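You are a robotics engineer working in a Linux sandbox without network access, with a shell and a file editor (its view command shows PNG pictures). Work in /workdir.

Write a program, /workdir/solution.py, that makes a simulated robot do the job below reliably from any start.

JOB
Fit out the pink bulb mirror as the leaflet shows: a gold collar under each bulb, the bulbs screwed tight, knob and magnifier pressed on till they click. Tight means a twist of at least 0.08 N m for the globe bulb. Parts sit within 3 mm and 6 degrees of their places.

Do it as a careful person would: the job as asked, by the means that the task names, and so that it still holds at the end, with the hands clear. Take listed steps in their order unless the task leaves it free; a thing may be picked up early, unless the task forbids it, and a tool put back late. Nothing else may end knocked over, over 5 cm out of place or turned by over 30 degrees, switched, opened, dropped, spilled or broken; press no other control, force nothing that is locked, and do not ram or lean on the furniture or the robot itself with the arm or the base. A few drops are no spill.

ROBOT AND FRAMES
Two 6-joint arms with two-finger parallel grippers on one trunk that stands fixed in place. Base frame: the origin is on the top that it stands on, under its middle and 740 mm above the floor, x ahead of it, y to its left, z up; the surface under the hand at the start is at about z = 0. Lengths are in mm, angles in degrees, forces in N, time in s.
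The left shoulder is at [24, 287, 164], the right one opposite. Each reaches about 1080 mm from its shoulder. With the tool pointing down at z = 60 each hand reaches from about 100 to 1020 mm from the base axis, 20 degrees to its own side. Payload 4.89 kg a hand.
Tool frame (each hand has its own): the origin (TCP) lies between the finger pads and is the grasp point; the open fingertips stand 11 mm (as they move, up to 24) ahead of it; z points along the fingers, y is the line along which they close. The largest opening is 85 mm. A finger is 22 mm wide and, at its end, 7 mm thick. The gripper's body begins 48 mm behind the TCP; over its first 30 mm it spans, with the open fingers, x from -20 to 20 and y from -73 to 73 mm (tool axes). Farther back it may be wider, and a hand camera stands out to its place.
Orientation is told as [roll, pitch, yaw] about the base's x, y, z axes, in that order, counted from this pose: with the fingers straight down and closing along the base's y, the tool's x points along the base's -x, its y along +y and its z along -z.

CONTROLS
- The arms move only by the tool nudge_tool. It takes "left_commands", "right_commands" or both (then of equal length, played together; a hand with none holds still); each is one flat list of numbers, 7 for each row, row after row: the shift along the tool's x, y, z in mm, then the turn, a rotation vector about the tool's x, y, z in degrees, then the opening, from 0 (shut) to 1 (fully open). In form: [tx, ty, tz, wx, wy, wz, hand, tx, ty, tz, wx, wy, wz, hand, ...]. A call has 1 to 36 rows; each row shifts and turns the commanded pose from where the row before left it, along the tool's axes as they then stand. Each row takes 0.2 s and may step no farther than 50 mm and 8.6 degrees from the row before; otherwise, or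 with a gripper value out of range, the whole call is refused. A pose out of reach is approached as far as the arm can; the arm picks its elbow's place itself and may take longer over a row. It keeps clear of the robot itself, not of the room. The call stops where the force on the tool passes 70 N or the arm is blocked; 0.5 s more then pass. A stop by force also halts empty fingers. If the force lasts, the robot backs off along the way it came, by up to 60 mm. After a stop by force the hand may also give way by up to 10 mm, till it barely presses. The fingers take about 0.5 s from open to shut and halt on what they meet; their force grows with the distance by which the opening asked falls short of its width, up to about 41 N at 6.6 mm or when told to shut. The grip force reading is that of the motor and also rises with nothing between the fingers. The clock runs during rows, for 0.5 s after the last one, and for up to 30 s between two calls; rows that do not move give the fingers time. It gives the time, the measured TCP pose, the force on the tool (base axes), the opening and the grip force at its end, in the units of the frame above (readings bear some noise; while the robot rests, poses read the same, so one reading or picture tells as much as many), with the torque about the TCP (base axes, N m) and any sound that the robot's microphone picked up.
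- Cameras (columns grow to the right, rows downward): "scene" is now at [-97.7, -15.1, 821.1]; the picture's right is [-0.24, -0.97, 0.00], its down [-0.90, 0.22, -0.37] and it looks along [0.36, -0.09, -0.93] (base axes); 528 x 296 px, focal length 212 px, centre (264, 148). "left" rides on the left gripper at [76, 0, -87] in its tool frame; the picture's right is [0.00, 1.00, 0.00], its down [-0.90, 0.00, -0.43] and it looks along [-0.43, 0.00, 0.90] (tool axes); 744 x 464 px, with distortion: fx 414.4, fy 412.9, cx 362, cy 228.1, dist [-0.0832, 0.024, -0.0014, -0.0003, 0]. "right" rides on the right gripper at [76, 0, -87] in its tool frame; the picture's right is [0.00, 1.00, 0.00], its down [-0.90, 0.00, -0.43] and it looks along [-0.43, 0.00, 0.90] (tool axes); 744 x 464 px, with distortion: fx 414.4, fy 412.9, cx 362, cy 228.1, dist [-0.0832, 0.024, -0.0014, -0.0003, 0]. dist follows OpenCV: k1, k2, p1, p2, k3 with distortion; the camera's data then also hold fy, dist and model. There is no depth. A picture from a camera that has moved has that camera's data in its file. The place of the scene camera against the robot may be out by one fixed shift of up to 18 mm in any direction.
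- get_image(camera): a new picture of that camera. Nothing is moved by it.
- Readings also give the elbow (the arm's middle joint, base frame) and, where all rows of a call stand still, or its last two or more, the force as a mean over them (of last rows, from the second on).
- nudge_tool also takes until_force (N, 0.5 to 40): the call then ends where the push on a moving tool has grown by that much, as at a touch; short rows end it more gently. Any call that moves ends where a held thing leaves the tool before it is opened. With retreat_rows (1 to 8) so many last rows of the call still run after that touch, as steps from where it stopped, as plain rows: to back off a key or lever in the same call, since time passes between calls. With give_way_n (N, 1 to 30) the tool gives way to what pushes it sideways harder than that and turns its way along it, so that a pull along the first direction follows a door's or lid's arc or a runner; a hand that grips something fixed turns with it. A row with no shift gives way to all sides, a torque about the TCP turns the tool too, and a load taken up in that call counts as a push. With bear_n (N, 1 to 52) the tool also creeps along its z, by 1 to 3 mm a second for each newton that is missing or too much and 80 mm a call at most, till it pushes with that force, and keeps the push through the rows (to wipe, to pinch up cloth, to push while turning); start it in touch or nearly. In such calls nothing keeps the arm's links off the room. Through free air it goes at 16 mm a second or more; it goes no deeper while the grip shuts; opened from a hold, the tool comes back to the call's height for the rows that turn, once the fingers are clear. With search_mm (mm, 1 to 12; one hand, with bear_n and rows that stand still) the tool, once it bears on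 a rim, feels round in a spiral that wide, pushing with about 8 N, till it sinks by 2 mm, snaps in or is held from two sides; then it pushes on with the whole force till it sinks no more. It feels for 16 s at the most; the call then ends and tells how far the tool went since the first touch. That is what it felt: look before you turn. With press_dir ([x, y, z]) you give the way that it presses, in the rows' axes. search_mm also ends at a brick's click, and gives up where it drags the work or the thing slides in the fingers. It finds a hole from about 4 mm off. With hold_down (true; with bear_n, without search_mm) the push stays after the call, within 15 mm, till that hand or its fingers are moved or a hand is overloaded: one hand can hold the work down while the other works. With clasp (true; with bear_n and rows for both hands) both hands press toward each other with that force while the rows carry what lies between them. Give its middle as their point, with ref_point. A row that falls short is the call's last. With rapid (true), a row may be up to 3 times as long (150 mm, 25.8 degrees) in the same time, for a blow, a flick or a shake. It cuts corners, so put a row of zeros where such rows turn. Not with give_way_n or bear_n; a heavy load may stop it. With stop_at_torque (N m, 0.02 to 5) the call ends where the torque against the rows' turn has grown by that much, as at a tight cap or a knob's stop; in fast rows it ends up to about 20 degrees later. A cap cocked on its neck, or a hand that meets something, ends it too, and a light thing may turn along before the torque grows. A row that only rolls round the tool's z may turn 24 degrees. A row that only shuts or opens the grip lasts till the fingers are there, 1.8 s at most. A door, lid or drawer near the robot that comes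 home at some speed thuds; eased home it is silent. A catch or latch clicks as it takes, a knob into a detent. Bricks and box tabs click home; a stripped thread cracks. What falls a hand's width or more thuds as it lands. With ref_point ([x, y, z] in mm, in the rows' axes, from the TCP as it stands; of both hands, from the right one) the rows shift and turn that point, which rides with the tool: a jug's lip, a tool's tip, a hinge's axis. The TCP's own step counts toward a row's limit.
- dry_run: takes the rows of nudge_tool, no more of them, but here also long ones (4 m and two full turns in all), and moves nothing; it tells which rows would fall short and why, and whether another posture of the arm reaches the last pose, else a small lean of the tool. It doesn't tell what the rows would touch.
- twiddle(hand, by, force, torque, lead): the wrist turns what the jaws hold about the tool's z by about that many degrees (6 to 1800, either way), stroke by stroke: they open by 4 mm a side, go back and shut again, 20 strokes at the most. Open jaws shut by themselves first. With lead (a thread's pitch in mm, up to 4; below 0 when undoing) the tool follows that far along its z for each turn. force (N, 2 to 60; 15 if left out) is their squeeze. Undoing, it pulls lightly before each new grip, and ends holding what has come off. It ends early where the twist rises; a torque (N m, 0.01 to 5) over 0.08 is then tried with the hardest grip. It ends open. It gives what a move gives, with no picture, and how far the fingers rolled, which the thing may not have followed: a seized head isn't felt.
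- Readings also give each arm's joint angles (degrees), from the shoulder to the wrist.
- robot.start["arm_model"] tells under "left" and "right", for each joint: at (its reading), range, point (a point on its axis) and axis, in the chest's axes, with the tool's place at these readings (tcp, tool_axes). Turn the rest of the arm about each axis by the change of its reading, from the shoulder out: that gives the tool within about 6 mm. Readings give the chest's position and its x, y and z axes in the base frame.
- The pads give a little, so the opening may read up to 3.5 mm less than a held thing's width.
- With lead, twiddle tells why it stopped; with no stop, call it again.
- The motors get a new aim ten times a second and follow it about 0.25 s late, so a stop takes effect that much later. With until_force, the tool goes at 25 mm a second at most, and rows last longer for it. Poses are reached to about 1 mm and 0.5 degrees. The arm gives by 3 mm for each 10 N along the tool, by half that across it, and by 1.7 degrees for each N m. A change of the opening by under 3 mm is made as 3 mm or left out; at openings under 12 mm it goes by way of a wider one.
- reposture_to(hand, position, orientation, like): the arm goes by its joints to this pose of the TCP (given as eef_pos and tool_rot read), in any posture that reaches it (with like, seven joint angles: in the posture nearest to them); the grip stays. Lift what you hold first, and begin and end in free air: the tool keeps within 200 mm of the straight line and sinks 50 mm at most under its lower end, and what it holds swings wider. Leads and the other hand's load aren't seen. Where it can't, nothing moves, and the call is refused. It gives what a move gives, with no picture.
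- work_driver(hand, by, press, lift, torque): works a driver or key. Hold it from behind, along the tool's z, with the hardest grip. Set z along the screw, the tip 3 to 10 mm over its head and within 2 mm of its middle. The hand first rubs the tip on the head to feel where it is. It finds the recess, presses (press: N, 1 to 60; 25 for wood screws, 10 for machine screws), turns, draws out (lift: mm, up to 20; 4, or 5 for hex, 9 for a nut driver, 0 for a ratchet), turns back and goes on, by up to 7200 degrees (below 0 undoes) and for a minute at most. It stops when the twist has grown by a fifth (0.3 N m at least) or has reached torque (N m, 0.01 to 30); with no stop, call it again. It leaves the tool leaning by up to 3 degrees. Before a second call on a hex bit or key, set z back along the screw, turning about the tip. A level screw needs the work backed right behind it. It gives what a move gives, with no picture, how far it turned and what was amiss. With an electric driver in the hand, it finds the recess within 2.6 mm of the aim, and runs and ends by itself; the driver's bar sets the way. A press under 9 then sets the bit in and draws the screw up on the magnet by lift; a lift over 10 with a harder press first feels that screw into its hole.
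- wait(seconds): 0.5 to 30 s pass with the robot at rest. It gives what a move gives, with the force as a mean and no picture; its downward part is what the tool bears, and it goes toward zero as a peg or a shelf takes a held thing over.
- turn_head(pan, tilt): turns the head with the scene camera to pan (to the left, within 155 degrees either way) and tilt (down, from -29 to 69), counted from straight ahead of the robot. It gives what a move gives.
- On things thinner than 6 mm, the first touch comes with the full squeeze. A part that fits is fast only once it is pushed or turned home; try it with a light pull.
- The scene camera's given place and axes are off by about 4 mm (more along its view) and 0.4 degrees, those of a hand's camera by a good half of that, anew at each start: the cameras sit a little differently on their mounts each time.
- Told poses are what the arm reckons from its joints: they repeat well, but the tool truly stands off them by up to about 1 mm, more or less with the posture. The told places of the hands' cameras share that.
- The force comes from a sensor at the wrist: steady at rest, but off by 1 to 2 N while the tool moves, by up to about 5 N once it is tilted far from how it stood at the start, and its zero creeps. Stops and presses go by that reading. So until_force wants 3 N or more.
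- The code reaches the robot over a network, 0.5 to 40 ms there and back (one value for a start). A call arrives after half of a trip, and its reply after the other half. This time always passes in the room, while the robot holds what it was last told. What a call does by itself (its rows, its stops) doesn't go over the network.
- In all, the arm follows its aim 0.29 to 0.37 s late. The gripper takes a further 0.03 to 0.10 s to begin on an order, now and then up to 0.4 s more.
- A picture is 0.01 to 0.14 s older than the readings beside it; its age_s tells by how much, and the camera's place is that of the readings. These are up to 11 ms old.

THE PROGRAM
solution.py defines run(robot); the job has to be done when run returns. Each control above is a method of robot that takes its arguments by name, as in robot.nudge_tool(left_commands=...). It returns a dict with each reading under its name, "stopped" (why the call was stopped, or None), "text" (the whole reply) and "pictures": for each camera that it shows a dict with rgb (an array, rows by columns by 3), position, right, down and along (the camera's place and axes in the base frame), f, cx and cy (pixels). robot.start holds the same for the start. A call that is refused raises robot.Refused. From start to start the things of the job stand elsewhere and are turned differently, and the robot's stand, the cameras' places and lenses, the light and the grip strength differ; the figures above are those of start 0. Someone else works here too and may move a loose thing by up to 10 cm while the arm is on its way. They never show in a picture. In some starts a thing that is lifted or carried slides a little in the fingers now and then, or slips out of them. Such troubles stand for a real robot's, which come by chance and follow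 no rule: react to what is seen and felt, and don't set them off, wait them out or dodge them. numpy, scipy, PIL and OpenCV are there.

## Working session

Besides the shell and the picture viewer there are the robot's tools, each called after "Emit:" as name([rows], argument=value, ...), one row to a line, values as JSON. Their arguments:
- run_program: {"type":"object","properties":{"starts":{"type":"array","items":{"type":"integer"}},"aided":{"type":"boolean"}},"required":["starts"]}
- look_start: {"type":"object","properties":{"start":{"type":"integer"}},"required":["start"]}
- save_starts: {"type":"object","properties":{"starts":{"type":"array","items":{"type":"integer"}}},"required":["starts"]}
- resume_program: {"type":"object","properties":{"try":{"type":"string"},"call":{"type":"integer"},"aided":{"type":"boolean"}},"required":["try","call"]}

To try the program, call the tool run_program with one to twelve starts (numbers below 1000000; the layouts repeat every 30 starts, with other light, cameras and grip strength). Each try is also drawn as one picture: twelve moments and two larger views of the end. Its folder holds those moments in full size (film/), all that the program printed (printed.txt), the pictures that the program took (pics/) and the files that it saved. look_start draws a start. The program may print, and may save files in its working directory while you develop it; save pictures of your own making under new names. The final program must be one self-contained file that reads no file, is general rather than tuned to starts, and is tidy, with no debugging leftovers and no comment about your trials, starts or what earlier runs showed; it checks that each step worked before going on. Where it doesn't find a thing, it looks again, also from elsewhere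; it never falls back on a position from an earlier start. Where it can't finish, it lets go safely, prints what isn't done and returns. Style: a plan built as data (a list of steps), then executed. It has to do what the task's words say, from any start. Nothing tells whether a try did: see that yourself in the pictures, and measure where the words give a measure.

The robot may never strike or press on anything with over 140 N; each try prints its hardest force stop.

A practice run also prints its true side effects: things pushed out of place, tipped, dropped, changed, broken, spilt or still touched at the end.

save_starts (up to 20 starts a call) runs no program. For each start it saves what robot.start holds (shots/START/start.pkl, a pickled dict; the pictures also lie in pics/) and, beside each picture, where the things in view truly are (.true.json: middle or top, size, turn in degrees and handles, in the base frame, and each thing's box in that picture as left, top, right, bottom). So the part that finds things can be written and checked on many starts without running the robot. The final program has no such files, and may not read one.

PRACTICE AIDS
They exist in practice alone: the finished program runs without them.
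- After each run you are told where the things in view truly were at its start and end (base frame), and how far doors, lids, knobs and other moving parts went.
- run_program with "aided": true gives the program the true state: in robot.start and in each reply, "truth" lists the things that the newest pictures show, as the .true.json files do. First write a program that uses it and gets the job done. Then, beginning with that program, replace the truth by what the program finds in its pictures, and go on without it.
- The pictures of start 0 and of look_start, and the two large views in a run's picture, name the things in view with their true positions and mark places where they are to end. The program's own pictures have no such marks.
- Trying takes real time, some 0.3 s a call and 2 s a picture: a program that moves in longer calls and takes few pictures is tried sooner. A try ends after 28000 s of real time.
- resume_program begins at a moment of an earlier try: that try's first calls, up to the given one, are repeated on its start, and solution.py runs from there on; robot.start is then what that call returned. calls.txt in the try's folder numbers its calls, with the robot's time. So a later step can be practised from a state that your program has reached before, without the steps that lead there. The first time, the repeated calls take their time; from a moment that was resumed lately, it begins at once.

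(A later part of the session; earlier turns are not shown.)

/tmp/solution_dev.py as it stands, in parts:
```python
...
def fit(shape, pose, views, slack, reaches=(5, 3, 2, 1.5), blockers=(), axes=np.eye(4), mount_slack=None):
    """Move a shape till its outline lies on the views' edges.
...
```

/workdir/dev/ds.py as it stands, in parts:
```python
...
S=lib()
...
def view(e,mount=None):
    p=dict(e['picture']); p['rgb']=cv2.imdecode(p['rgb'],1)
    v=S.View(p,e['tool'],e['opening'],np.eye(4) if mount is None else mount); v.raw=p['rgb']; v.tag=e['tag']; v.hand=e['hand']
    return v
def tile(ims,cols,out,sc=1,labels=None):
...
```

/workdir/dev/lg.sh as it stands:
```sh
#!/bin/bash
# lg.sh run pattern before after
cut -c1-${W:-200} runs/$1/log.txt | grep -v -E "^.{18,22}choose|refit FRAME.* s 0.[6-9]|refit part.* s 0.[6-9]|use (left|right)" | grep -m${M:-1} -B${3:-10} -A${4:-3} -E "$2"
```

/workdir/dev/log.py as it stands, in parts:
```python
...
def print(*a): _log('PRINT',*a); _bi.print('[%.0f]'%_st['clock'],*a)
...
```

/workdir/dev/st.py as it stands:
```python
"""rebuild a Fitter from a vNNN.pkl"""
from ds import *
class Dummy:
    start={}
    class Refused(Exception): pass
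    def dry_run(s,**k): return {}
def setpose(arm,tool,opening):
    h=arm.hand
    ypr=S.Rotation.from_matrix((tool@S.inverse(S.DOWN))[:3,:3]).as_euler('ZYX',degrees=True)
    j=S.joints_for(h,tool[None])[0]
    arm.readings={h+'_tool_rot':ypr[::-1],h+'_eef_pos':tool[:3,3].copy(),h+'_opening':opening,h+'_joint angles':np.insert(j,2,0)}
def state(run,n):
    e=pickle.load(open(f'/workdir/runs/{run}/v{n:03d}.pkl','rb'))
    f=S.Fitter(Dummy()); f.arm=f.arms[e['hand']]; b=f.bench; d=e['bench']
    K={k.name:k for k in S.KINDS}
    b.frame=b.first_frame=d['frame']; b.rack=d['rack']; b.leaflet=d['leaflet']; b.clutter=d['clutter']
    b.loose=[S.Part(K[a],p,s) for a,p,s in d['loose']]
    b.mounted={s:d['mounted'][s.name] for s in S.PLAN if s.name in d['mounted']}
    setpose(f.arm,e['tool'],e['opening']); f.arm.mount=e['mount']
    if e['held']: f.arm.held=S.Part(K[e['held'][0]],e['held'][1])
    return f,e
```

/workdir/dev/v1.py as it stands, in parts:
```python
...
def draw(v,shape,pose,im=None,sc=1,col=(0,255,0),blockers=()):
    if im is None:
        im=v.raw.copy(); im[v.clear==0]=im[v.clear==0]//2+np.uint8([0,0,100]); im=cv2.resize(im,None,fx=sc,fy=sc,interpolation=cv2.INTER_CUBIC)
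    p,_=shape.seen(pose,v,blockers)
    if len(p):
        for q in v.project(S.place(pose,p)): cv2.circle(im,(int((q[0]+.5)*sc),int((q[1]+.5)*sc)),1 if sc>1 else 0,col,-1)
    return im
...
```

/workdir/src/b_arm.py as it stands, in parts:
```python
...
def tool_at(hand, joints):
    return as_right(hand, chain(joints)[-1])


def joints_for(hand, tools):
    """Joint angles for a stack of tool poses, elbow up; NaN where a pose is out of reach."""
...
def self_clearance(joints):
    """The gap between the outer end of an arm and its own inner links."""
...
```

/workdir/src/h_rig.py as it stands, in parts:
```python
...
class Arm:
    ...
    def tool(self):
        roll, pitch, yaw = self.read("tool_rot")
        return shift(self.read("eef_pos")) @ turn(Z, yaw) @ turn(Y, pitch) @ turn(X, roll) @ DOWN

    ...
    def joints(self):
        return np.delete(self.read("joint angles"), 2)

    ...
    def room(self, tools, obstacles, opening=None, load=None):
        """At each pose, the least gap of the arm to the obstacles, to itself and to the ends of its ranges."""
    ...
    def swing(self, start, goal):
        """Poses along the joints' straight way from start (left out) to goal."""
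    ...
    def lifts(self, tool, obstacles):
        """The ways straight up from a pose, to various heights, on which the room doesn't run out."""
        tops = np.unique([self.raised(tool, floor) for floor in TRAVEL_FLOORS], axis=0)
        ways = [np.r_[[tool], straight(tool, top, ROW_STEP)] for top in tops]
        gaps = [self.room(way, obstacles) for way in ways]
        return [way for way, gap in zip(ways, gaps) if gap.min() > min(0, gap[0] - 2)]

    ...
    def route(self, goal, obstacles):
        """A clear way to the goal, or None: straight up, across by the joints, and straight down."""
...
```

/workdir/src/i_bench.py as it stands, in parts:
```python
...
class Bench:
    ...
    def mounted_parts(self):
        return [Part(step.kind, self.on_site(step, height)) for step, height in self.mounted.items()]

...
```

Emit:
run_program(starts=[18,19,20,21,22,24,25,26,27,28,29], aided=true)

```text
start 18: the program ran to its end; ended at 1104 s after 439 calls; force stops 0; side effects: none; picture: runs/019_start18/film.png
truly, at the start (base frame, mm): mirror frame middle [334.0, 17.0, 26.0], turned -92.0 degrees; bulb collar middle [327.0, 252.0, 7.0], turned -166.0 degrees; bulb collar middle [328.0, 373.0, 7.0], turned -31.0 degrees; bulb collar middle [252.0, 278.0, 7.0], turned 66.0 degrees; bulb collar middle [469.0, 378.0, 7.0], turned 109.0 degrees; bulb collar middle [400.0, 221.0, 7.0], turned 95.0 degrees; globe bulb middle [123.0, -50.0, 17.0], turned -147.0 degrees; globe bulb middle [447.0, -163.0, 31.0], turned -49.0 degrees; globe bulb middle [138.0, -138.0, 17.0], turned 132.0 degrees; globe bulb middle [166.0, -283.0, 17.0], turned -2.0 degrees; globe bulb middle [485.0, -361.0, 17.0], turned -52.0 degrees; dimmer knob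 middle [566.0, 299.0, 10.0], turned -161.0 degrees; round magnifier middle [476.0, 274.0, 7.0], turned -92.0 degrees; mirror leaflet middle [624.0, 25.0, 133.0], turned -90.0 degrees; bulb rack middle [355.0, -220.0, 15.0], turned -90.0 degrees; grommet cover middle [417.0, 475.0, 7.0], turned -90.0 degrees
truly, at the end (base frame, mm): mirror frame middle [333.0, 18.0, 26.0], turned -92.0 degrees; bulb collar middle [435.0, 15.0, 35.0], turned 162.0 degrees; bulb collar middle [397.0, 135.0, 35.0], turned -92.0 degrees; bulb collar middle [389.0, -101.0, 35.0], turned -35.0 degrees; bulb collar middle [291.0, 137.0, 35.0], turned 46.0 degrees; bulb collar middle [284.0, -98.0, 35.0], turned 85.0 degrees; globe bulb middle [389.0, -101.0, 68.0], turned 155.0 degrees; globe bulb middle [435.0, 15.0, 68.0], turned -70.0 degrees; globe bulb middle [284.0, -98.0, 68.0], turned 25.0 degrees; globe bulb middle [291.0, 138.0, 68.0], turned -134.0 degrees; globe bulb middle [396.0, 135.0, 68.0], turned 8.0 degrees; dimmer knob middle [227.0, -40.0, 41.0], turned 147.0 degrees; round magnifier middle [232.0, 77.0, 38.0], turned -143.0 degrees; mirror leaflet middle [624.0, 25.0, 133.0], turned -90.0 degrees; grommet cover middle [417.0, 475.0, 7.0], turned -90.0 degrees
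[1104] The mirror is fitted out.

start 19: the program ran to its end; ended at 1151 s after 481 calls; force stops 0; side effects: none; picture: runs/019_start19/film.png
truly, at the start (base frame, mm): mirror frame middle [330.0, 25.0, 26.0], turned -90.0 degrees; bulb collar middle [75.0, 177.0, 7.0], turned 143.0 degrees; bulb collar middle [236.0, 335.0, 7.0], turned 124.0 degrees; bulb collar middle [441.0, 252.0, 7.0], turned -135.0 degrees; bulb collar middle [234.0, 241.0, 7.0], turned 34.0 degrees; bulb collar middle [356.0, 279.0, 7.0], turned 32.0 degrees; globe bulb middle [348.0, -362.0, 17.0], turned -54.0 degrees; globe bulb middle [525.0, -341.0, 17.0], turned -138.0 degrees; globe bulb middle [212.0, -307.0, 17.0], turned -23.0 degrees; globe bulb middle [537.0, -209.0, 17.0], turned -74.0 degrees; globe bulb middle [85.0, -101.0, 17.0], turned -137.0 degrees; dimmer knob middle [507.0, 275.0, 10.0], turned -62.0 degrees; round magnifier middle [529.0, 360.0, 7.0], turned 93.0 degrees; mirror leaflet middle [624.0, 25.0, 133.0], turned -90.0 degrees; bulb rack middle [355.0, -220.0, 15.0], turned -90.0 degrees; grommet cover middle [417.0, 475.0, 7.0], turned -90.0 degrees
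truly, at the end (base frame, mm): mirror frame middle [328.0, 24.0, 26.0], turned -90.0 degrees; bulb collar middle [283.0, 142.0, 35.0], turned 123.0 degrees; bulb collar middle [388.0, 142.0, 35.0], turned 46.0 degrees; bulb collar middle [388.0, -93.0, 35.0], turned 155.0 degrees; bulb collar middle [282.0, -94.0, 35.0], turned 95.0 degrees; bulb collar middle [430.0, 24.0, 35.0], turned -18.0 degrees; globe bulb middle [430.0, 24.0, 68.0], turned 26.0 degrees; globe bulb middle [283.0, -94.0, 68.0], turned -41.0 degrees; globe bulb middle [388.0, -94.0, 68.0], turned 7.0 degrees; globe bulb middle [283.0, 142.0, 68.0], turned 14.0 degrees; globe bulb middle [388.0, 142.0, 68.0], turned -154.0 degrees; dimmer knob middle [224.0, -38.0, 41.0], turned -122.0 degrees; round magnifier middle [226.0, 79.0, 38.0], turned 63.0 degrees; bulb rack middle [355.0, -220.0, 15.0], turned -90.0 degrees; mirror leaflet middle [624.0, 25.0, 133.0], turned -90.0 degrees
[1151] The mirror is fitted out.

start 20: the program ran to its end; ended at 1144 s after 463 calls; force stops 0; side effects: none; picture: runs/019_start20/film.png
truly, at the start (base frame, mm): mirror frame middle [259.0, -7.0, 26.0], turned 179.0 degrees; bulb collar middle [440.0, 317.0, 7.0], turned -60.0 degrees; bulb collar middle [327.0, 220.0, 7.0], turned -110.0 degrees; bulb collar middle [423.0, 221.0, 7.0], turned 174.0 degrees; bulb collar middle [207.0, 177.0, 7.0], turned -81.0 degrees; bulb collar middle [517.0, 254.0, 7.0], turned 125.0 degrees; globe bulb middle [234.0, -348.0, 17.0], turned 88.0 degrees; globe bulb middle [511.0, -317.0, 17.0], turned 74.0 degrees; globe bulb middle [273.0, -189.0, 17.0], turned 0.0 degrees; globe bulb middle [325.0, -403.0, 17.0], turned -100.0 degrees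; globe bulb middle [51.0, -98.0, 17.0], turned 75.0 degrees; dimmer knob middle [138.0, 202.0, 10.0], turned 51.0 degrees; round magnifier middle [357.0, 324.0, 7.0], turned 151.0 degrees; mirror leaflet middle [577.0, -55.0, 133.0], turned -92.0 degrees; bulb rack middle [305.0, -270.0, 15.0], turned -90.0 degrees
truly, at the end (base frame, mm): mirror frame middle [259.0, -7.0, 26.0], turned 178.0 degrees; bulb collar middle [256.0, -109.0, 35.0], turned -112.0 degrees; bulb collar middle [376.0, -71.0, 35.0], turned -143.0 degrees; bulb collar middle [143.0, 42.0, 35.0], turned 132.0 degrees; bulb collar middle [379.0, 34.0, 35.0], turned -93.0 degrees; bulb collar middle [139.0, -63.0, 35.0], turned 83.0 degrees; globe bulb middle [139.0, -63.0, 68.0], turned -112.0 degrees; globe bulb middle [379.0, 35.0, 68.0], turned -123.0 degrees; globe bulb middle [143.0, 42.0, 68.0], turned -60.0 degrees; globe bulb middle [256.0, -109.0, 68.0], turned -74.0 degrees; globe bulb middle [375.0, -70.0, 68.0], turned 5.0 degrees; dimmer knob middle [201.0, 99.0, 41.0], turned 39.0 degrees; round magnifier middle [318.0, 94.0, 38.0], turned 139.0 degrees; bulb rack middle [305.0, -270.0, 15.0], turned -90.0 degrees; mirror leaflet middle [577.0, -55.0, 133.0], turned -92.0 degrees
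[1144] The mirror is fitted out.

start 21: the program ran to its end; ended at 1366 s after 538 calls; force stops 0; side effects: none; picture: runs/019_start21/film.png
truly, at the start (base frame, mm): mirror frame middle [330.0, 75.0, 26.0], turned -90.0 degrees; bulb collar middle [40.0, 272.0, 7.0], turned 53.0 degrees; bulb collar middle [298.0, 297.0, 7.0], turned -96.0 degrees; bulb collar middle [415.0, 318.0, 7.0], turned 102.0 degrees; globe bulb middle [287.0, -112.0, 17.0], turned 49.0 degrees; globe bulb middle [557.0, -226.0, 17.0], turned -92.0 degrees; globe bulb middle [357.0, -117.0, 17.0], turned -168.0 degrees; globe bulb middle [197.0, -265.0, 17.0], turned -156.0 degrees; globe bulb middle [471.0, -170.0, 46.0], turned -90.0 degrees; round magnifier middle [617.0, 381.0, 7.0], turned 160.0 degrees; mirror leaflet middle [611.0, 94.0, 133.0], turned -90.0 degrees; bulb rack middle [355.0, -170.0, 15.0], turned -90.0 degrees; hardware leaflet middle [606.0, 830.0, 133.0], turned -90.0 degrees; pin block middle [302.0, 610.0, 10.0], turned -90.0 degrees
truly, at the end (base frame, mm): mirror frame middle [329.0, 75.0, 26.0], turned -90.0 degrees; bulb collar middle [284.0, 193.0, 35.0], turned -9.0 degrees; bulb collar middle [431.0, 74.0, 35.0], turned 24.0 degrees; bulb collar middle [388.0, -43.0, 35.0], turned 172.0 degrees; bulb collar middle [389.0, 192.0, 35.0], turned -108.0 degrees; bulb collar middle [283.0, -43.0, 35.0], turned 44.0 degrees; globe bulb middle [390.0, 192.0, 68.0], turned -71.0 degrees; globe bulb middle [283.0, -43.0, 68.0], turned 107.0 degrees; globe bulb middle [285.0, 193.0, 68.0], turned -52.0 degrees; globe bulb middle [388.0, -44.0, 68.0], turned -90.0 degrees; globe bulb middle [431.0, 74.0, 68.0], turned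 -69.0 degrees; dimmer knob middle [224.0, 14.0, 41.0], turned -110.0 degrees; round magnifier middle [227.0, 131.0, 38.0], turned 119.0 degrees; bulb rack middle [355.0, -170.0, 15.0], turned -90.0 degrees
truly, parts that move: returns carton left bottom flap turns from 90 (shut) to 0 (open) degrees: 0 at the start, 0 to 0 on the way, 0 at the end; returns carton front bottom flap turns from 90 (shut) to 0 (open) degrees: 0 at the start, 0 to 0 on the way, 0 at the end
[296] collar 5: the collar is no longer where it was
[1366] The mirror is fitted out.

start 22: the program ran to its end; ended at 1136 s after 464 calls; force stops 0; side effects: none; picture: runs/019_start22/film.png
truly, at the start (base frame, mm): mirror frame middle [254.0, 5.0, 26.0], turned -158.0 degrees; bulb collar middle [215.0, 227.0, 7.0], turned -2.0 degrees; bulb collar middle [449.0, 261.0, 7.0], turned -80.0 degrees; bulb collar middle [224.0, 305.0, 7.0], turned 106.0 degrees; bulb collar middle [330.0, 259.0, 7.0], turned -14.0 degrees; globe bulb middle [239.0, -220.0, 46.0], turned -90.0 degrees; globe bulb middle [419.0, -286.0, 17.0], turned -118.0 degrees; globe bulb middle [374.0, -344.0, 17.0], turned 0.0 degrees; globe bulb middle [510.0, -349.0, 17.0], turned -33.0 degrees; globe bulb middle [183.0, -319.0, 17.0], turned -115.0 degrees; dimmer knob middle [488.0, 323.0, 10.0], turned -149.0 degrees; round magnifier middle [325.0, 377.0, 7.0], turned -12.0 degrees; mirror leaflet middle [612.0, 38.0, 133.0], turned -91.0 degrees; bulb rack middle [355.0, -220.0, 15.0], turned -90.0 degrees; grommet cover middle [417.0, 475.0, 7.0], turned -90.0 degrees
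truly, at the end (base frame, mm): mirror frame middle [259.0, 7.0, 26.0], turned -157.0 degrees; bulb collar middle [132.0, 3.0, 35.0], turned 62.0 degrees; bulb collar middle [350.0, 95.0, 35.0], turned -85.0 degrees; bulb collar middle [299.0, -86.0, 35.0], turned -117.0 degrees; bulb collar middle [391.0, -1.0, 35.0], turned -13.0 degrees; bulb collar middle [174.0, -95.0, 35.0], turned -31.0 degrees; globe bulb middle [299.0, -86.0, 68.0], turned -67.0 degrees; globe bulb middle [132.0, 2.0, 68.0], turned -166.0 degrees; globe bulb middle [349.0, 95.0, 68.0], turned 10.0 degrees; globe bulb middle [391.0, -1.0, 68.0], turned -83.0 degrees; globe bulb middle [174.0, -94.0, 68.0], turned -114.0 degrees; dimmer knob middle [161.0, 79.0, 41.0], turned 174.0 degrees; round magnifier middle [269.0, 123.0, 38.0], turned -79.0 degrees; mirror leaflet middle [612.0, 38.0, 133.0], turned -91.0 degrees; grommet cover middle [417.0, 475.0, 7.0], turned -90.0 degrees
[1136] The mirror is fitted out.

start 24: the program ran to its end; ended at 1172 s after 469 calls; force stops 0; side effects: none; picture: runs/019_start24/film.png
truly, at the start (base frame, mm): mirror frame middle [267.0, 16.0, 26.0], turned -176.0 degrees; bulb collar middle [183.0, 235.0, 7.0], turned -35.0 degrees; bulb collar middle [480.0, 199.0, 7.0], turned -8.0 degrees; bulb collar middle [491.0, 323.0, 7.0], turned 117.0 degrees; bulb collar middle [383.0, 240.0, 7.0], turned 141.0 degrees; bulb collar middle [411.0, 411.0, 7.0], turned -22.0 degrees; globe bulb middle [172.0, -329.0, 17.0], turned -59.0 degrees; globe bulb middle [363.0, -154.0, 17.0], turned 128.0 degrees; globe bulb middle [505.0, -334.0, 17.0], turned -26.0 degrees; globe bulb middle [281.0, -323.0, 17.0], turned -56.0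 degrees; globe bulb middle [533.0, -233.0, 17.0], turned 121.0 degrees; dimmer knob middle [543.0, 396.0, 10.0], turned -25.0 degrees; round magnifier middle [300.0, 274.0, 7.0], turned -136.0 degrees; mirror leaflet middle [624.0, 25.0, 133.0], turned -90.0 degrees; bulb rack middle [355.0, -220.0, 15.0], turned -90.0 degrees; grommet cover middle [417.0, 475.0, 7.0], turned -90.0 degrees
truly, at the end (base frame, mm): mirror frame middle [266.0, 17.0, 26.0], turned -176.0 degrees; bulb collar middle [382.0, 69.0, 35.0], turned -32.0 degrees; bulb collar middle [388.0, -35.0, 35.0], turned -54.0 degrees; bulb collar middle [273.0, -84.0, 35.0], turned 81.0 degrees; bulb collar middle [145.0, 54.0, 35.0], turned 84.0 degrees; bulb collar middle [152.0, -51.0, 35.0], turned -109.0 degrees; globe bulb middle [388.0, -36.0, 68.0], turned 4.0 degrees; globe bulb middle [273.0, -85.0, 68.0], turned -6.0 degrees; globe bulb middle [146.0, 54.0, 68.0], turned -35.0 degrees; globe bulb middle [152.0, -50.0, 68.0], turned -116.0 degrees; globe bulb middle [381.0, 69.0, 68.0], turned -91.0 degrees; dimmer knob middle [198.0, 117.0, 41.0], turned -61.0 degrees; round magnifier middle [315.0, 122.0, 38.0], turned 177.0 degrees; bulb rack middle [355.0, -220.0, 15.0], turned -90.0 degrees; mirror leaflet middle [624.0, 25.0, 133.0], turned -90.0 degrees
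[1172] The mirror is fitted out.

start 25: the program ran to its end; ended at 1355 s after 507 calls; force stops 0; side effects: none; picture: runs/019_start25/film.png
truly, at the start (base frame, mm): mirror frame middle [300.0, 40.0, 26.0], turned 2.0 degrees; bulb collar middle [311.0, 317.0, 7.0], turned 62.0 degrees; bulb collar middle [231.0, 350.0, 7.0], turned 169.0 degrees; bulb collar middle [168.0, 244.0, 7.0], turned 168.0 degrees; bulb collar middle [373.0, 230.0, 7.0], turned 109.0 degrees; globe bulb middle [457.0, -261.0, 17.0], turned -107.0 degrees; globe bulb middle [373.0, -284.0, 17.0], turned 55.0 degrees; globe bulb middle [-2.0, -148.0, 17.0], turned -96.0 degrees; globe bulb middle [363.0, -170.0, 46.0], turned -90.0 degrees; globe bulb middle [220.0, -258.0, 17.0], turned 173.0 degrees; dimmer knob middle [102.0, 249.0, 10.0], turned -159.0 degrees; round magnifier middle [455.0, 340.0, 7.0], turned 26.0 degrees; mirror leaflet middle [580.0, 47.0, 133.0], turned -90.0 degrees; bulb rack middle [305.0, -170.0, 15.0], turned -90.0 degrees
truly, at the end (base frame, mm): mirror frame middle [300.0, 41.0, 26.0], turned 2.0 degrees; bulb collar middle [297.0, 144.0, 35.0], turned 2.0 degrees; bulb collar middle [184.0, -8.0, 35.0], turned 88.0 degrees; bulb collar middle [180.0, 96.0, 35.0], turned -151.0 degrees; bulb collar middle [420.0, 0.0, 35.0], turned 124.0 degrees; bulb collar middle [416.0, 105.0, 35.0], turned 107.0 degrees; globe bulb middle [180.0, 97.0, 68.0], turned -88.0 degrees; globe bulb middle [420.0, 0.0, 68.0], turned -100.0 degrees; globe bulb middle [124.0, -270.0, 17.0], turned -49.0 degrees; globe bulb middle [296.0, 143.0, 68.0], turned -115.0 degrees; globe bulb middle [416.0, 105.0, 68.0], turned -57.0 degrees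; dimmer knob middle [366.0, -61.0, 41.0], turned 123.0 degrees; round magnifier middle [249.0, -63.0, 38.0], turned -32.0 degrees; bulb rack middle [305.0, -170.0, 15.0], turned -90.0 degrees; mirror leaflet middle [580.0, 47.0, 133.0], turned -90.0 degrees
truly, parts that move: returns carton left bottom flap turns from 90 (shut) to 0 (open) degrees: 0 at the start, 0 to 0 on the way, 0 at the end; returns carton front bottom flap turns from 90 (shut) to 0 (open) degrees: 0 at the start, 0 to 0 on the way, 0 at the end
[112] collar 1: the collar is no longer where it was
[180] collar 2: the left hand ended 253 mm off its way (stopped in row 4 (left hand): the held thing left the tool; the commanded pose is now the measured one)
[1111] bulb 5: the right hand finds no clear way
[1141] bulb 5: the right hand finds no clear way
[1170] bulb 5: the right hand finds no clear way
[1191] bulb 5: the right hand finds no clear way
[1222] bulb 5: the right hand finds no clear way
[1247] bulb 5: the right hand finds no clear way
[1268] bulb 5: the right hand finds no clear way
[1292] bulb 5: the right hand finds no clear way
[1311] bulb 5: given up
[1355] Not done: bulb 5

start 26: the program ran to its end; ended at 1180 s after 441 calls; force stops 0; side effects: none; picture: runs/019_start26/film.png
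truly, at the start (base frame, mm): mirror frame middle [369.0, -2.0, 26.0], turned -90.0 degrees; bulb collar middle [401.0, 342.0, 7.0], turned 154.0 degrees; bulb collar middle [265.0, 355.0, 7.0], turned -159.0 degrees; bulb collar middle [160.0, 111.0, 7.0], turned 107.0 degrees; bulb collar middle [309.0, 251.0, 7.0], turned -163.0 degrees; bulb collar middle [74.0, 125.0, 7.0], turned -45.0 degrees; globe bulb middle [73.0, -102.0, 17.0], turned 35.0 degrees; globe bulb middle [378.0, -314.0, 17.0], turned 21.0 degrees; globe bulb middle [255.0, -315.0, 17.0], turned -77.0 degrees; globe bulb middle [454.0, -339.0, 17.0], turned -150.0 degrees; globe bulb middle [614.0, -274.0, 17.0], turned -10.0 degrees; dimmer knob middle [216.0, 184.0, 10.0], turned 72.0 degrees; round magnifier middle [601.0, 283.0, 7.0], turned 78.0 degrees; mirror leaflet middle [634.0, 18.0, 133.0], turned -90.0 degrees; bulb rack middle [355.0, -220.0, 15.0], turned -90.0 degrees; grommet cover middle [417.0, 475.0, 7.0], turned -90.0 degrees
truly, at the end (base frame, mm): mirror frame middle [367.0, -1.0, 26.0], turned -89.0 degrees; bulb collar middle [321.0, 117.0, 35.0], turned 104.0 degrees; bulb collar middle [429.0, -118.0, 35.0], turned 132.0 degrees; bulb collar middle [425.0, 118.0, 35.0], turned 147.0 degrees; bulb collar middle [469.0, 1.0, 35.0], turned 167.0 degrees; bulb collar middle [324.0, -119.0, 35.0], turned -5.0 degrees; globe bulb middle [324.0, -119.0, 68.0], turned 54.0 degrees; globe bulb middle [320.0, 117.0, 68.0], turned 16.0 degrees; globe bulb middle [429.0, -118.0, 68.0], turned 35.0 degrees; globe bulb middle [425.0, 118.0, 68.0], turned 61.0 degrees; globe bulb middle [469.0, 1.0, 68.0], turned 43.0 degrees; dimmer knob middle [264.0, -64.0, 41.0],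 turned 73.0 degrees; round magnifier middle [264.0, 53.0, 38.0], turned 29.0 degrees; mirror leaflet middle [634.0, 18.0, 133.0], turned -90.0 degrees; grommet cover middle [417.0, 475.0, 7.0], turned -90.0 degrees
[1180] The mirror is fitted out.

start 27: the program ran to its end; ended at 1185 s after 457 calls; force stops 0; side effects: none; picture: runs/019_start27/film.png
truly, at the start (base frame, mm): mirror frame middle [341.0, 19.0, 26.0], turned -90.0 degrees; bulb collar middle [250.0, 247.0, 7.0], turned 12.0 degrees; bulb collar middle [64.0, 101.0, 7.0], turned -11.0 degrees; bulb collar middle [326.0, 251.0, 7.0], turned 0.0 degrees; bulb collar middle [657.0, 271.0, 7.0], turned -33.0 degrees; bulb collar middle [539.0, 216.0, 7.0], turned -55.0 degrees; globe bulb middle [303.0, -297.0, 17.0], turned -51.0 degrees; globe bulb middle [476.0, -310.0, 17.0], turned 172.0 degrees; globe bulb middle [155.0, 113.0, 17.0], turned -116.0 degrees; globe bulb middle [184.0, -327.0, 17.0], turned 138.0 degrees; globe bulb middle [416.0, -161.0, 28.0], turned -74.0 degrees; dimmer knob middle [353.0, 372.0, 10.0], turned 123.0 degrees; round magnifier middle [188.0, 361.0, 7.0], turned 165.0 degrees; mirror leaflet middle [628.0, -40.0, 133.0], turned -90.0 degrees; bulb rack middle [355.0, -220.0, 15.0], turned -90.0 degrees; grommet cover middle [417.0, 475.0, 7.0], turned -90.0 degrees
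truly, at the end (base frame, mm): mirror frame middle [338.0, 18.0, 26.0], turned -89.0 degrees; bulb collar middle [295.0, -100.0, 35.0], turned -96.0 degrees; bulb collar middle [398.0, 137.0, 35.0], turned 10.0 degrees; bulb collar middle [293.0, 136.0, 35.0], turned -29.0 degrees; bulb collar middle [400.0, -98.0, 35.0], turned -72.0 degrees; bulb collar middle [440.0, 19.0, 35.0], turned -65.0 degrees; globe bulb middle [397.0, 137.0, 68.0], turned 62.0 degrees; globe bulb middle [292.0, 136.0, 68.0], turned -50.0 degrees; globe bulb middle [295.0, -100.0, 68.0], turned 87.0 degrees; globe bulb middle [400.0, -99.0, 68.0], turned -64.0 degrees; globe bulb middle [440.0, 19.0, 68.0], turned -106.0 degrees; dimmer knob middle [235.0, -45.0, 41.0], turned 93.0 degrees; round magnifier middle [236.0, 72.0, 38.0], turned 125.0 degrees; bulb rack middle [355.0, -220.0, 15.0], turned -90.0 degrees; mirror leaflet middle [628.0, -40.0, 133.0], turned -90.0 degrees
[1185] The mirror is fitted out.

start 28: the program ran to its end; ended at 1433 s after 622 calls; force stops 0; side effects: none; picture: runs/019_start28/film.png
truly, at the start (base frame, mm): mirror frame middle [330.0, -75.0, 26.0], turned -90.0 degrees; bulb collar middle [338.0, 147.0, 7.0], turned -11.0 degrees; bulb collar middle [449.0, 205.0, 7.0], turned -46.0 degrees; bulb collar middle [506.0, 337.0, 7.0], turned 176.0 degrees; bulb collar middle [328.0, 241.0, 7.0], turned -180.0 degrees; bulb collar middle [569.0, 182.0, 7.0], turned 9.0 degrees; globe bulb middle [124.0, -123.0, 17.0], turned 127.0 degrees; globe bulb middle [381.0, -436.0, 17.0], turned 24.0 degrees; globe bulb middle [205.0, -430.0, 17.0], turned 37.0 degrees; globe bulb middle [28.0, -163.0, 17.0], turned 96.0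 degrees; globe bulb middle [627.0, -376.0, 17.0], turned -79.0 degrees; dimmer knob middle [499.0, 57.0, 10.0], turned -98.0 degrees; round magnifier middle [458.0, 129.0, 7.0], turned 9.0 degrees; mirror leaflet middle [634.0, -85.0, 133.0], turned -90.0 degrees; grommet cover middle [417.0, 375.0, 7.0], turned -90.0 degrees; bulb rack middle [355.0, -320.0, 15.0], turned -90.0 degrees
truly, at the end (base frame, mm): mirror frame middle [328.0, -74.0, 26.0], turned -90.0 degrees; bulb collar middle [389.0, -192.0, 35.0], turned -81.0 degrees; bulb collar middle [388.0, 44.0, 35.0], turned -75.0 degrees; bulb collar middle [431.0, -74.0, 35.0], turned 126.0 degrees; bulb collar middle [284.0, -193.0, 35.0], turned -180.0 degrees; bulb collar middle [282.0, 43.0, 35.0], turned -13.0 degrees; globe bulb middle [430.0, -74.0, 68.0], turned -163.0 degrees; globe bulb middle [387.0, 44.0, 68.0], turned -95.0 degrees; globe bulb middle [282.0, 43.0, 68.0], turned -146.0 degrees; globe bulb middle [389.0, -192.0, 68.0], turned -143.0 degrees; globe bulb middle [284.0, -193.0, 68.0], turned 72.0 degrees; dimmer knob middle [224.0, -137.0, 41.0], turned -111.0 degrees; round magnifier middle [226.0, -20.0, 38.0], turned -30.0 degrees; bulb rack middle [355.0, -320.0, 15.0], turned -90.0 degrees; mirror leaflet middle [634.0, -85.0, 133.0], turned -90.0 degrees
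[328] knob: the knob is no longer where it was
[714] bulb 3: the left hand finds no clear way
[733] bulb 3: the left hand finds no clear way
[1213] bulb 5: the frame isn't where it was last seen
[1330] bulb 5: the frame isn't where it was last seen
[1346] bulb 5: the frame isn't where it was last seen
[1362] bulb 5: the frame isn't where it was last seen
[1378] bulb 5: the frame isn't where it was last seen
[1395] bulb 5: the frame isn't where it was last seen
[1411] bulb 5: the frame isn't where it was last seen
[1427] bulb 5: the frame isn't where it was last seen
[1431] bulb 5: given up
[1433] Not done: bulb 5

start 29: the program ran to its end; ended at 1270 s after 540 calls; force stops 0; side effects: none; picture: runs/019_start29/film.png
truly, at the start (base frame, mm): mirror frame middle [320.0, -55.0, 26.0], turned -89.0 degrees; bulb collar middle [473.0, 242.0, 7.0], turned -83.0 degrees; bulb collar middle [297.0, 252.0, 7.0], turned -123.0 degrees; bulb collar middle [104.0, 254.0, 7.0], turned -79.0 degrees; bulb collar middle [385.0, 243.0, 7.0], turned 136.0 degrees; bulb collar middle [357.0, 150.0, 7.0], turned -76.0 degrees; globe bulb middle [57.0, -241.0, 17.0], turned 171.0 degrees; globe bulb middle [255.0, -252.0, 17.0], turned -162.0 degrees; globe bulb middle [412.0, -458.0, 17.0], turned -74.0 degrees; globe bulb middle [410.0, -265.0, 28.0], turned -162.0 degrees; dimmer knob middle [136.0, 142.0, 10.0], turned 137.0 degrees; round magnifier middle [573.0, 223.0, 7.0], turned -11.0 degrees; mirror leaflet middle [607.0, -54.0, 133.0], turned -85.0 degrees; bulb rack middle [355.0, -320.0, 15.0], turned -90.0 degrees; grommet cover middle [417.0, 375.0, 7.0], turned -90.0 degrees
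truly, at the end (base frame, mm): mirror frame middle [318.0, -54.0, 26.0], turned -89.0 degrees; bulb collar middle [420.0, -53.0, 35.0], turned -124.0 degrees; bulb collar middle [377.0, 65.0, 35.0], turned -172.0 degrees; bulb collar middle [272.0, 63.0, 35.0], turned -115.0 degrees; bulb collar middle [381.0, -172.0, 35.0], turned 47.0 degrees; bulb collar middle [276.0, -173.0, 35.0], turned -85.0 degrees; globe bulb middle [271.0, 63.0, 68.0], turned 170.0 degrees; globe bulb middle [420.0, -53.0, 68.0], turned -166.0 degrees; globe bulb middle [380.0, -171.0, 68.0], turned -103.0 degrees; globe bulb middle [275.0, -173.0, 68.0], turned -99.0 degrees; globe bulb middle [376.0, 65.0, 68.0], turned 131.0 degrees; dimmer knob middle [215.0, -118.0, 41.0], turned 138.0 degrees; round magnifier middle [215.0, -1.0, 38.0], turned -60.0 degrees; bulb rack middle [355.0, -320.0, 15.0], turned -90.0 degrees; mirror leaflet middle [607.0, -54.0, 133.0], turned -85.0 degrees
[280] collar 5: the collar is no longer where it was
[704] bulb 3: the left hand finds no clear way
[717] bulb 3: the left hand finds no clear way
[1270] The mirror is fitted out.
```

```bash
cd /workdir
M=1 W=150 dev/lg.sh 019_start25 "bulb 5: the right" 14 22 | cut -c7-; echo; M=1 W=150 dev/lg.sh 019_start25 "held thing left" 4 12 | cut -c7-
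```

```text
 957.0 p88]  -> confirm  h 93.6 err [1.  0.1 0.1] tilt 0/0 cpu 0.1
 964.0 p88]    nudge_tool left {'until_force': 5} [420.3, -0.2, 102.1] F [0.4, 1.5, 0.1] op 61.2  
1041.6 p88]    twiddle left {'by': 1500, 'force': 15, 'torque': 0.2, 'lead': 2.8} [420.1, 0.9, 96.2] F [0.0, 1.3, -0.4] op 64.4 the twist at the
1046.5 p89] confirm bulb 4 v89 87.5
1046.5 p89]  -> confirm  h 85.4 err [-0.2  0.4  0.9] tilt 0/0 cpu 1.6
1065.3 p89] calibrate
1088.9 p95]  -> calibrate  [ 2.  -1.2  1.4] [-0.  0.  0.] cpu 2.7
1088.9 p95] inspect bulb@[  -9. -135.   21.]/0.82
1097.9 p97]  -> inspect bulb@[  -8. -135.   22.]/0.88 err [ 0.7 -0.6  0. ] tilt 72/72 cpu 0.9
1097.9 p97] take bulb@[  -8. -135.   22.]/0.88 (by_the_globe 7 4)
1107.8 p98]    nudge_tool right {'until_force': 5} [-15.7, -131.5, 36.1] F [1.9, -0.4, 0.8] op 59.3  
1111.0 p98]  -> take  op 44.5 axis [-7.9 -0.  -6.1] cpu 0.4
1111.0 p98] set_on bulb 5
1111.0 p98]    unreachable u1
1111.0 p98] PRINT bulb 5: the right hand finds no clear way
1111.0 p98] back_off
1141.0 p98]  -> back_off False  cpu 0.0
1141.0 p98] set_on bulb 5
1141.0 p98]    unreachable u2
1141.0 p98] PRINT bulb 5: the right hand finds no clear way
1141.0 p98] back_off
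1170.2 p98]  -> back_off False  cpu 0.0
1170.2 p98] set_on bulb 5
1170.2 p98]    unreachable u3
1170.2 p98] PRINT bulb 5: the right hand finds no clear way
1170.2 p98] back_off
1190.6 p98]  -> back_off False  cpu 0.0
1190.6 p98] set_on bulb 5
1190.6 p98]    unreachable u4
1190.6 p98] PRINT bulb 5: the right hand finds no clear way
1190.6 p98] back_off
1221.7 p98]  -> back_off False  cpu 0.0
1221.7 p98] set_on bulb 5
1221.7 p98]    unreachable u5
1221.7 p98] PRINT bulb 5: the right hand finds no clear way
1221.7 p98] back_off
1246.7 p98]  -> back_off False  cpu 0.0

 164.9 p23] take collar@[231. 350.   8.]/0.87 (by_the_rim 7 4)
 174.5 p24]    nudge_tool left {'until_force': 5} [239.0, 344.5, 27.3] F [0.3, 0.6, 0.4] op 58.5  
 177.8 p24]  -> take  op 42.1 axis [ 4.1 -0.  -9.1] cpu 0.4
 177.8 p24] set_on collar 2
 179.5 p24]    nudge_tool left {} [271.1, 317.4, 102.7] F [-0.1, 0.7, 0.5] op 0.0 stopped in row 4 (left hand): the held thing left  
 179.5 p24] PRINT collar 2: the left hand ended 253 mm off its way (stopped in row 4 (left hand): the held thing left the tool; the commanded po
 179.5 p24] back_off
 183.9 p24]  -> back_off True  cpu 0.0
 183.9 p24] survey
 215.6 p31]  -> survey  (bulb@[ 364. -170.   62.]/0.97 collar@[300. 266.   8.]/0.92 collar@[169. 245.   8.]/0.89 collar@[255. 354.   8.]/0.88 co
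 215.6 p31] inspect collar@[300. 266.   8.]/0.92
 233.4 p33]  -> inspect collar@[299. 265.   8.]/0.87 err [ 0.4 -0.   0.2] tilt 0/0 cpu 1.0
 233.4 p33] take collar@[299. 265.   8.]/0.87 (by_the_rim 7 4)
 245.4 p34]    nudge_tool left {'until_force': 5} [299.4, 265.0, 24.6] F [0.0, 0.4, 0.4] op 58.5  
 248.7 p34]  -> take  op 44.1 axis [  0.   0. -10.] cpu 0.8
 248.7 p34] set_on collar 2
 251.7 p35]    held [-0.3  0.5 24.6] moved [-0.4  0.5  0.2] 0.3 deg s 0.83 err [-0.6  0.  -0.4] tilt 0/0
```

```bash
cd /workdir && M=1 W=150 dev/lg.sh 019_start28 "bulb 3: the left" 7 1 | cut -c7-; echo; M=1 W=150 dev/lg.sh 019_start29 "bulb 3: the left" 7 1 | cut -c7-; echo;  M=2 W=150 dev/lg.sh 019_start28 "bulb 5: the frame" 5 0 | cut -c7-
```

```text
 701.6 p67] confirm bulb 2 v67 87.5
 701.6 p67]  -> confirm  h 85.7 err [-0.2  0.7  1.2] tilt 0/0 cpu 0.3
 701.6 p67] inspect bulb@[ 372. -448.   22.]/0.80
 712.6 p69]  -> inspect bulb@[ 372. -449.   22.]/0.82 err [-0.3  0.3 -0.6] tilt 71/72 cpu 0.8
 712.6 p69] take bulb@[ 372. -449.   22.]/0.82 (by_the_globe 7 4)
 714.4 p69]    dry row 6, 7, 8, 11 (row 6: the arm would meet the robot's body; short by 1.0 mm and 5.0 degrees; no clear posture reaches the la
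 714.4 p69]    unreachable u1
 714.4 p69] PRINT bulb 3: the left hand finds no clear way
 714.4 p69] back_off

 693.4 p67]  -> confirm  h 85.3 err [ 1.  -0.8  0.8] tilt 0/0 cpu 1.0
 693.4 p67] inspect bulb@[ 218. -388.   22.]/0.81
 702.0 p69]  -> inspect bulb@[ 218. -388.   22.]/0.82 err [ 0.4 -0.8 -0.2] tilt 72/72 cpu 0.9
 702.0 p69] take bulb@[ 218. -388.   22.]/0.82 (by_the_globe 7 4)
 703.9 p69]    dry row 11, 12, 13, 14 (row 11: the arm would meet the other arm; short by 5.0 mm and 0.0 degrees; no clear posture reaches the l
 703.9 p69]    dry row 11, 12, 13, 14 (row 11: the arm would meet the other arm; short by 5.0 mm and 0.0 degrees; no clear posture reaches the l
 703.9 p69]    unreachable u1
 703.9 p69] PRINT bulb 3: the left hand finds no clear way
 703.9 p69] back_off

1187.8 p99]    held [-0.6  0.6  9.4] moved [-0.1  1.  -0.9] 1.2 deg s 0.76 err [-1.2  0.1  0.7] tilt 1/1
1196.3 p99]    nudge_tool right {'until_force': 5} [276.0, 43.9, 101.2] F [0.7, -1.7, -0.1] op 44.0 stopped in row 12 (right hand): the force on
1203.4 p100] confirm bulb 5 v100 99.5
1203.4 p100]      refit FRAME [-0.1 -0.3  0. ] s 0.53 n 138
1203.4 p100] hunt_frame
1212.8 p102] PRINT bulb 5: the frame isn't where it was last seen

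1292.7 p103]    twiddle right {'by': 1500, 'force': 15, 'torque': 0.2, 'lead': 2.8} [282.5, 42.3, 97.0] F [0.5, -0.6, 0.8] op 64.8  {'fingers ro
1314.6 p103]    twiddle right {'by': 1500, 'force': 15, 'torque': 0.2, 'lead': 2.8} [282.2, 42.6, 97.6] F [-0.3, -0.6, 0.5] op 64.8 the twist at
1319.6 p104] confirm bulb 5 v104 87.5
1319.6 p104]      refit FRAME [-0.7 -0.5  0. ] s 0.54 n 91
1319.6 p104] hunt_frame
1329.5 p106] PRINT bulb 5: the frame isn't where it was last seen
```

```bash
cd /workdir/dev; cat > d2.py <<'E'
from st import *
from v1 import draw
ims=[]
for run,n in (('019_start28',100),('019_start28',104)):
    f,e=state(run,n); v=view(e,e['mount']); b=f.bench
    r=S.fit(S.FRAME,b.frame,[v],(4,4,0,0,0,2),blockers=[p.solid for p in b.mounted_parts()]); print(r.support)
    ims.append(draw(v,S.FRAME,r.pose,sc=2,blockers=[p.solid for p in b.mounted_parts()]))
tile(ims,1,'/workdir/view/a.png',0.8)
E
OMP_NUM_THREADS=1 python3 d2.py; cat > d4.py <<'E'
from st import *
import shutil
shutil.copy('/workdir/runs/019_start25/u001.pkl','/workdir/runs/019_start25/v901.pkl')
f,e=state('019_start25',901); a=f.arm
print(a.tool[:3,3],a.joints,np.isfinite(e['costs']).sum())
for w in a.lifts(a.tool,f.obstacles): print(w[-1][:3,3],a.room(w,f.obstacles+[S.GROUND]))
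print(a.route(S.tool_at(a.hand,S.READY),f.obstacles) is not None)
ok=np.flatnonzero(np.isfinite(e['costs'])); print(a.room(e['goals'][ok],f.obstacles)); print(S.joints_for(a.hand,e['goals'][ok])[:4])
for hub in S.HUBS:
    w=a.swing(a.joints,np.r_[hub[:5],a.joints[5]]); j=S.joints_for(a.hand,w)
    print(a.room(w,f.obstacles+[S.GROUND]).round(), S.self_clearance(j).round())
E
OMP_NUM_THREADS=1 python3 d4.py; rm ../runs/019_start25/v901.pkl
```

```text
0.5179445046060052
0.5260907506651855
[ -15.6 -131.2   76.4] [ 99.65  -2.46 137.33 119.21 116.47  -1.45] 36
[ -15.6  -131.2    76.69] [-6.29 -6.  ]
[ -15.6  -131.2   106.69] [-6.29 24.  ]
[ -15.6  -131.2   161.69] [-6.29 29.09 25.05]
[ -15.6  -131.2   236.69] [-6.29 29.36 25.5  22.34 19.98]
[ -15.6  -131.2   336.69] [-6.29 29.02 24.93 21.68 19.38 18.13 17.98]
False
[18.15 18.15 18.15 18.15 18.15 18.15 18.15 18.15 18.15 18.15  6.72 18.15 18.15 10.65 17.44 18.15 18.15  7.1  36.   36.4  36.99 37.73 38.61 39.61 40.7  41.89 33.73 19.82  6.72 30.48 19.8  10.53 24.74
 33.63 29.06 13.53]
[[  21.43  -11.85  150.91  138.47   37.92  -91.1 ]
 [  22.09   -8.92  144.45  123.19   38.98 -106.06]
 [  23.63   -4.72  137.74  111.09   41.48 -118.6 ]
 [  25.76   -0.12  131.09  101.47   44.91 -128.96]]
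[ -2. -33. -16.  30.  44.  46.  46.  47.  47.  47.  48.  48.  48.] [73. 75. 76. 77. 78. 80. 80. 81. 81. 81. 82. 82. 82.]
[ -0. -32. -38.   0.  26.  43.  44.  44.  45.  46.  46.  46.  47.  47.  47.  47.  48.  48.  48.  48.  48.] [73. 74. 75. 75. 76. 77. 78. 78. 79. 80. 80. 80. 81. 81. 81. 81. 82. 82. 82. 82. 82.]
[ -6. -43. -46. -18.  13.  47.  47.  47.  48.  48.] [74. 75. 77. 79. 80. 81. 81. 81. 82. 82.]
[ -1. -32. -52. -17.   9.  24.  45.  46.  46.  47.  47.  47.  47.  48.  48.  48.  48.] [73. 74. 75. 76. 77. 78. 79. 80. 80. 81. 81. 81. 81. 82. 82. 82. 82.]
```

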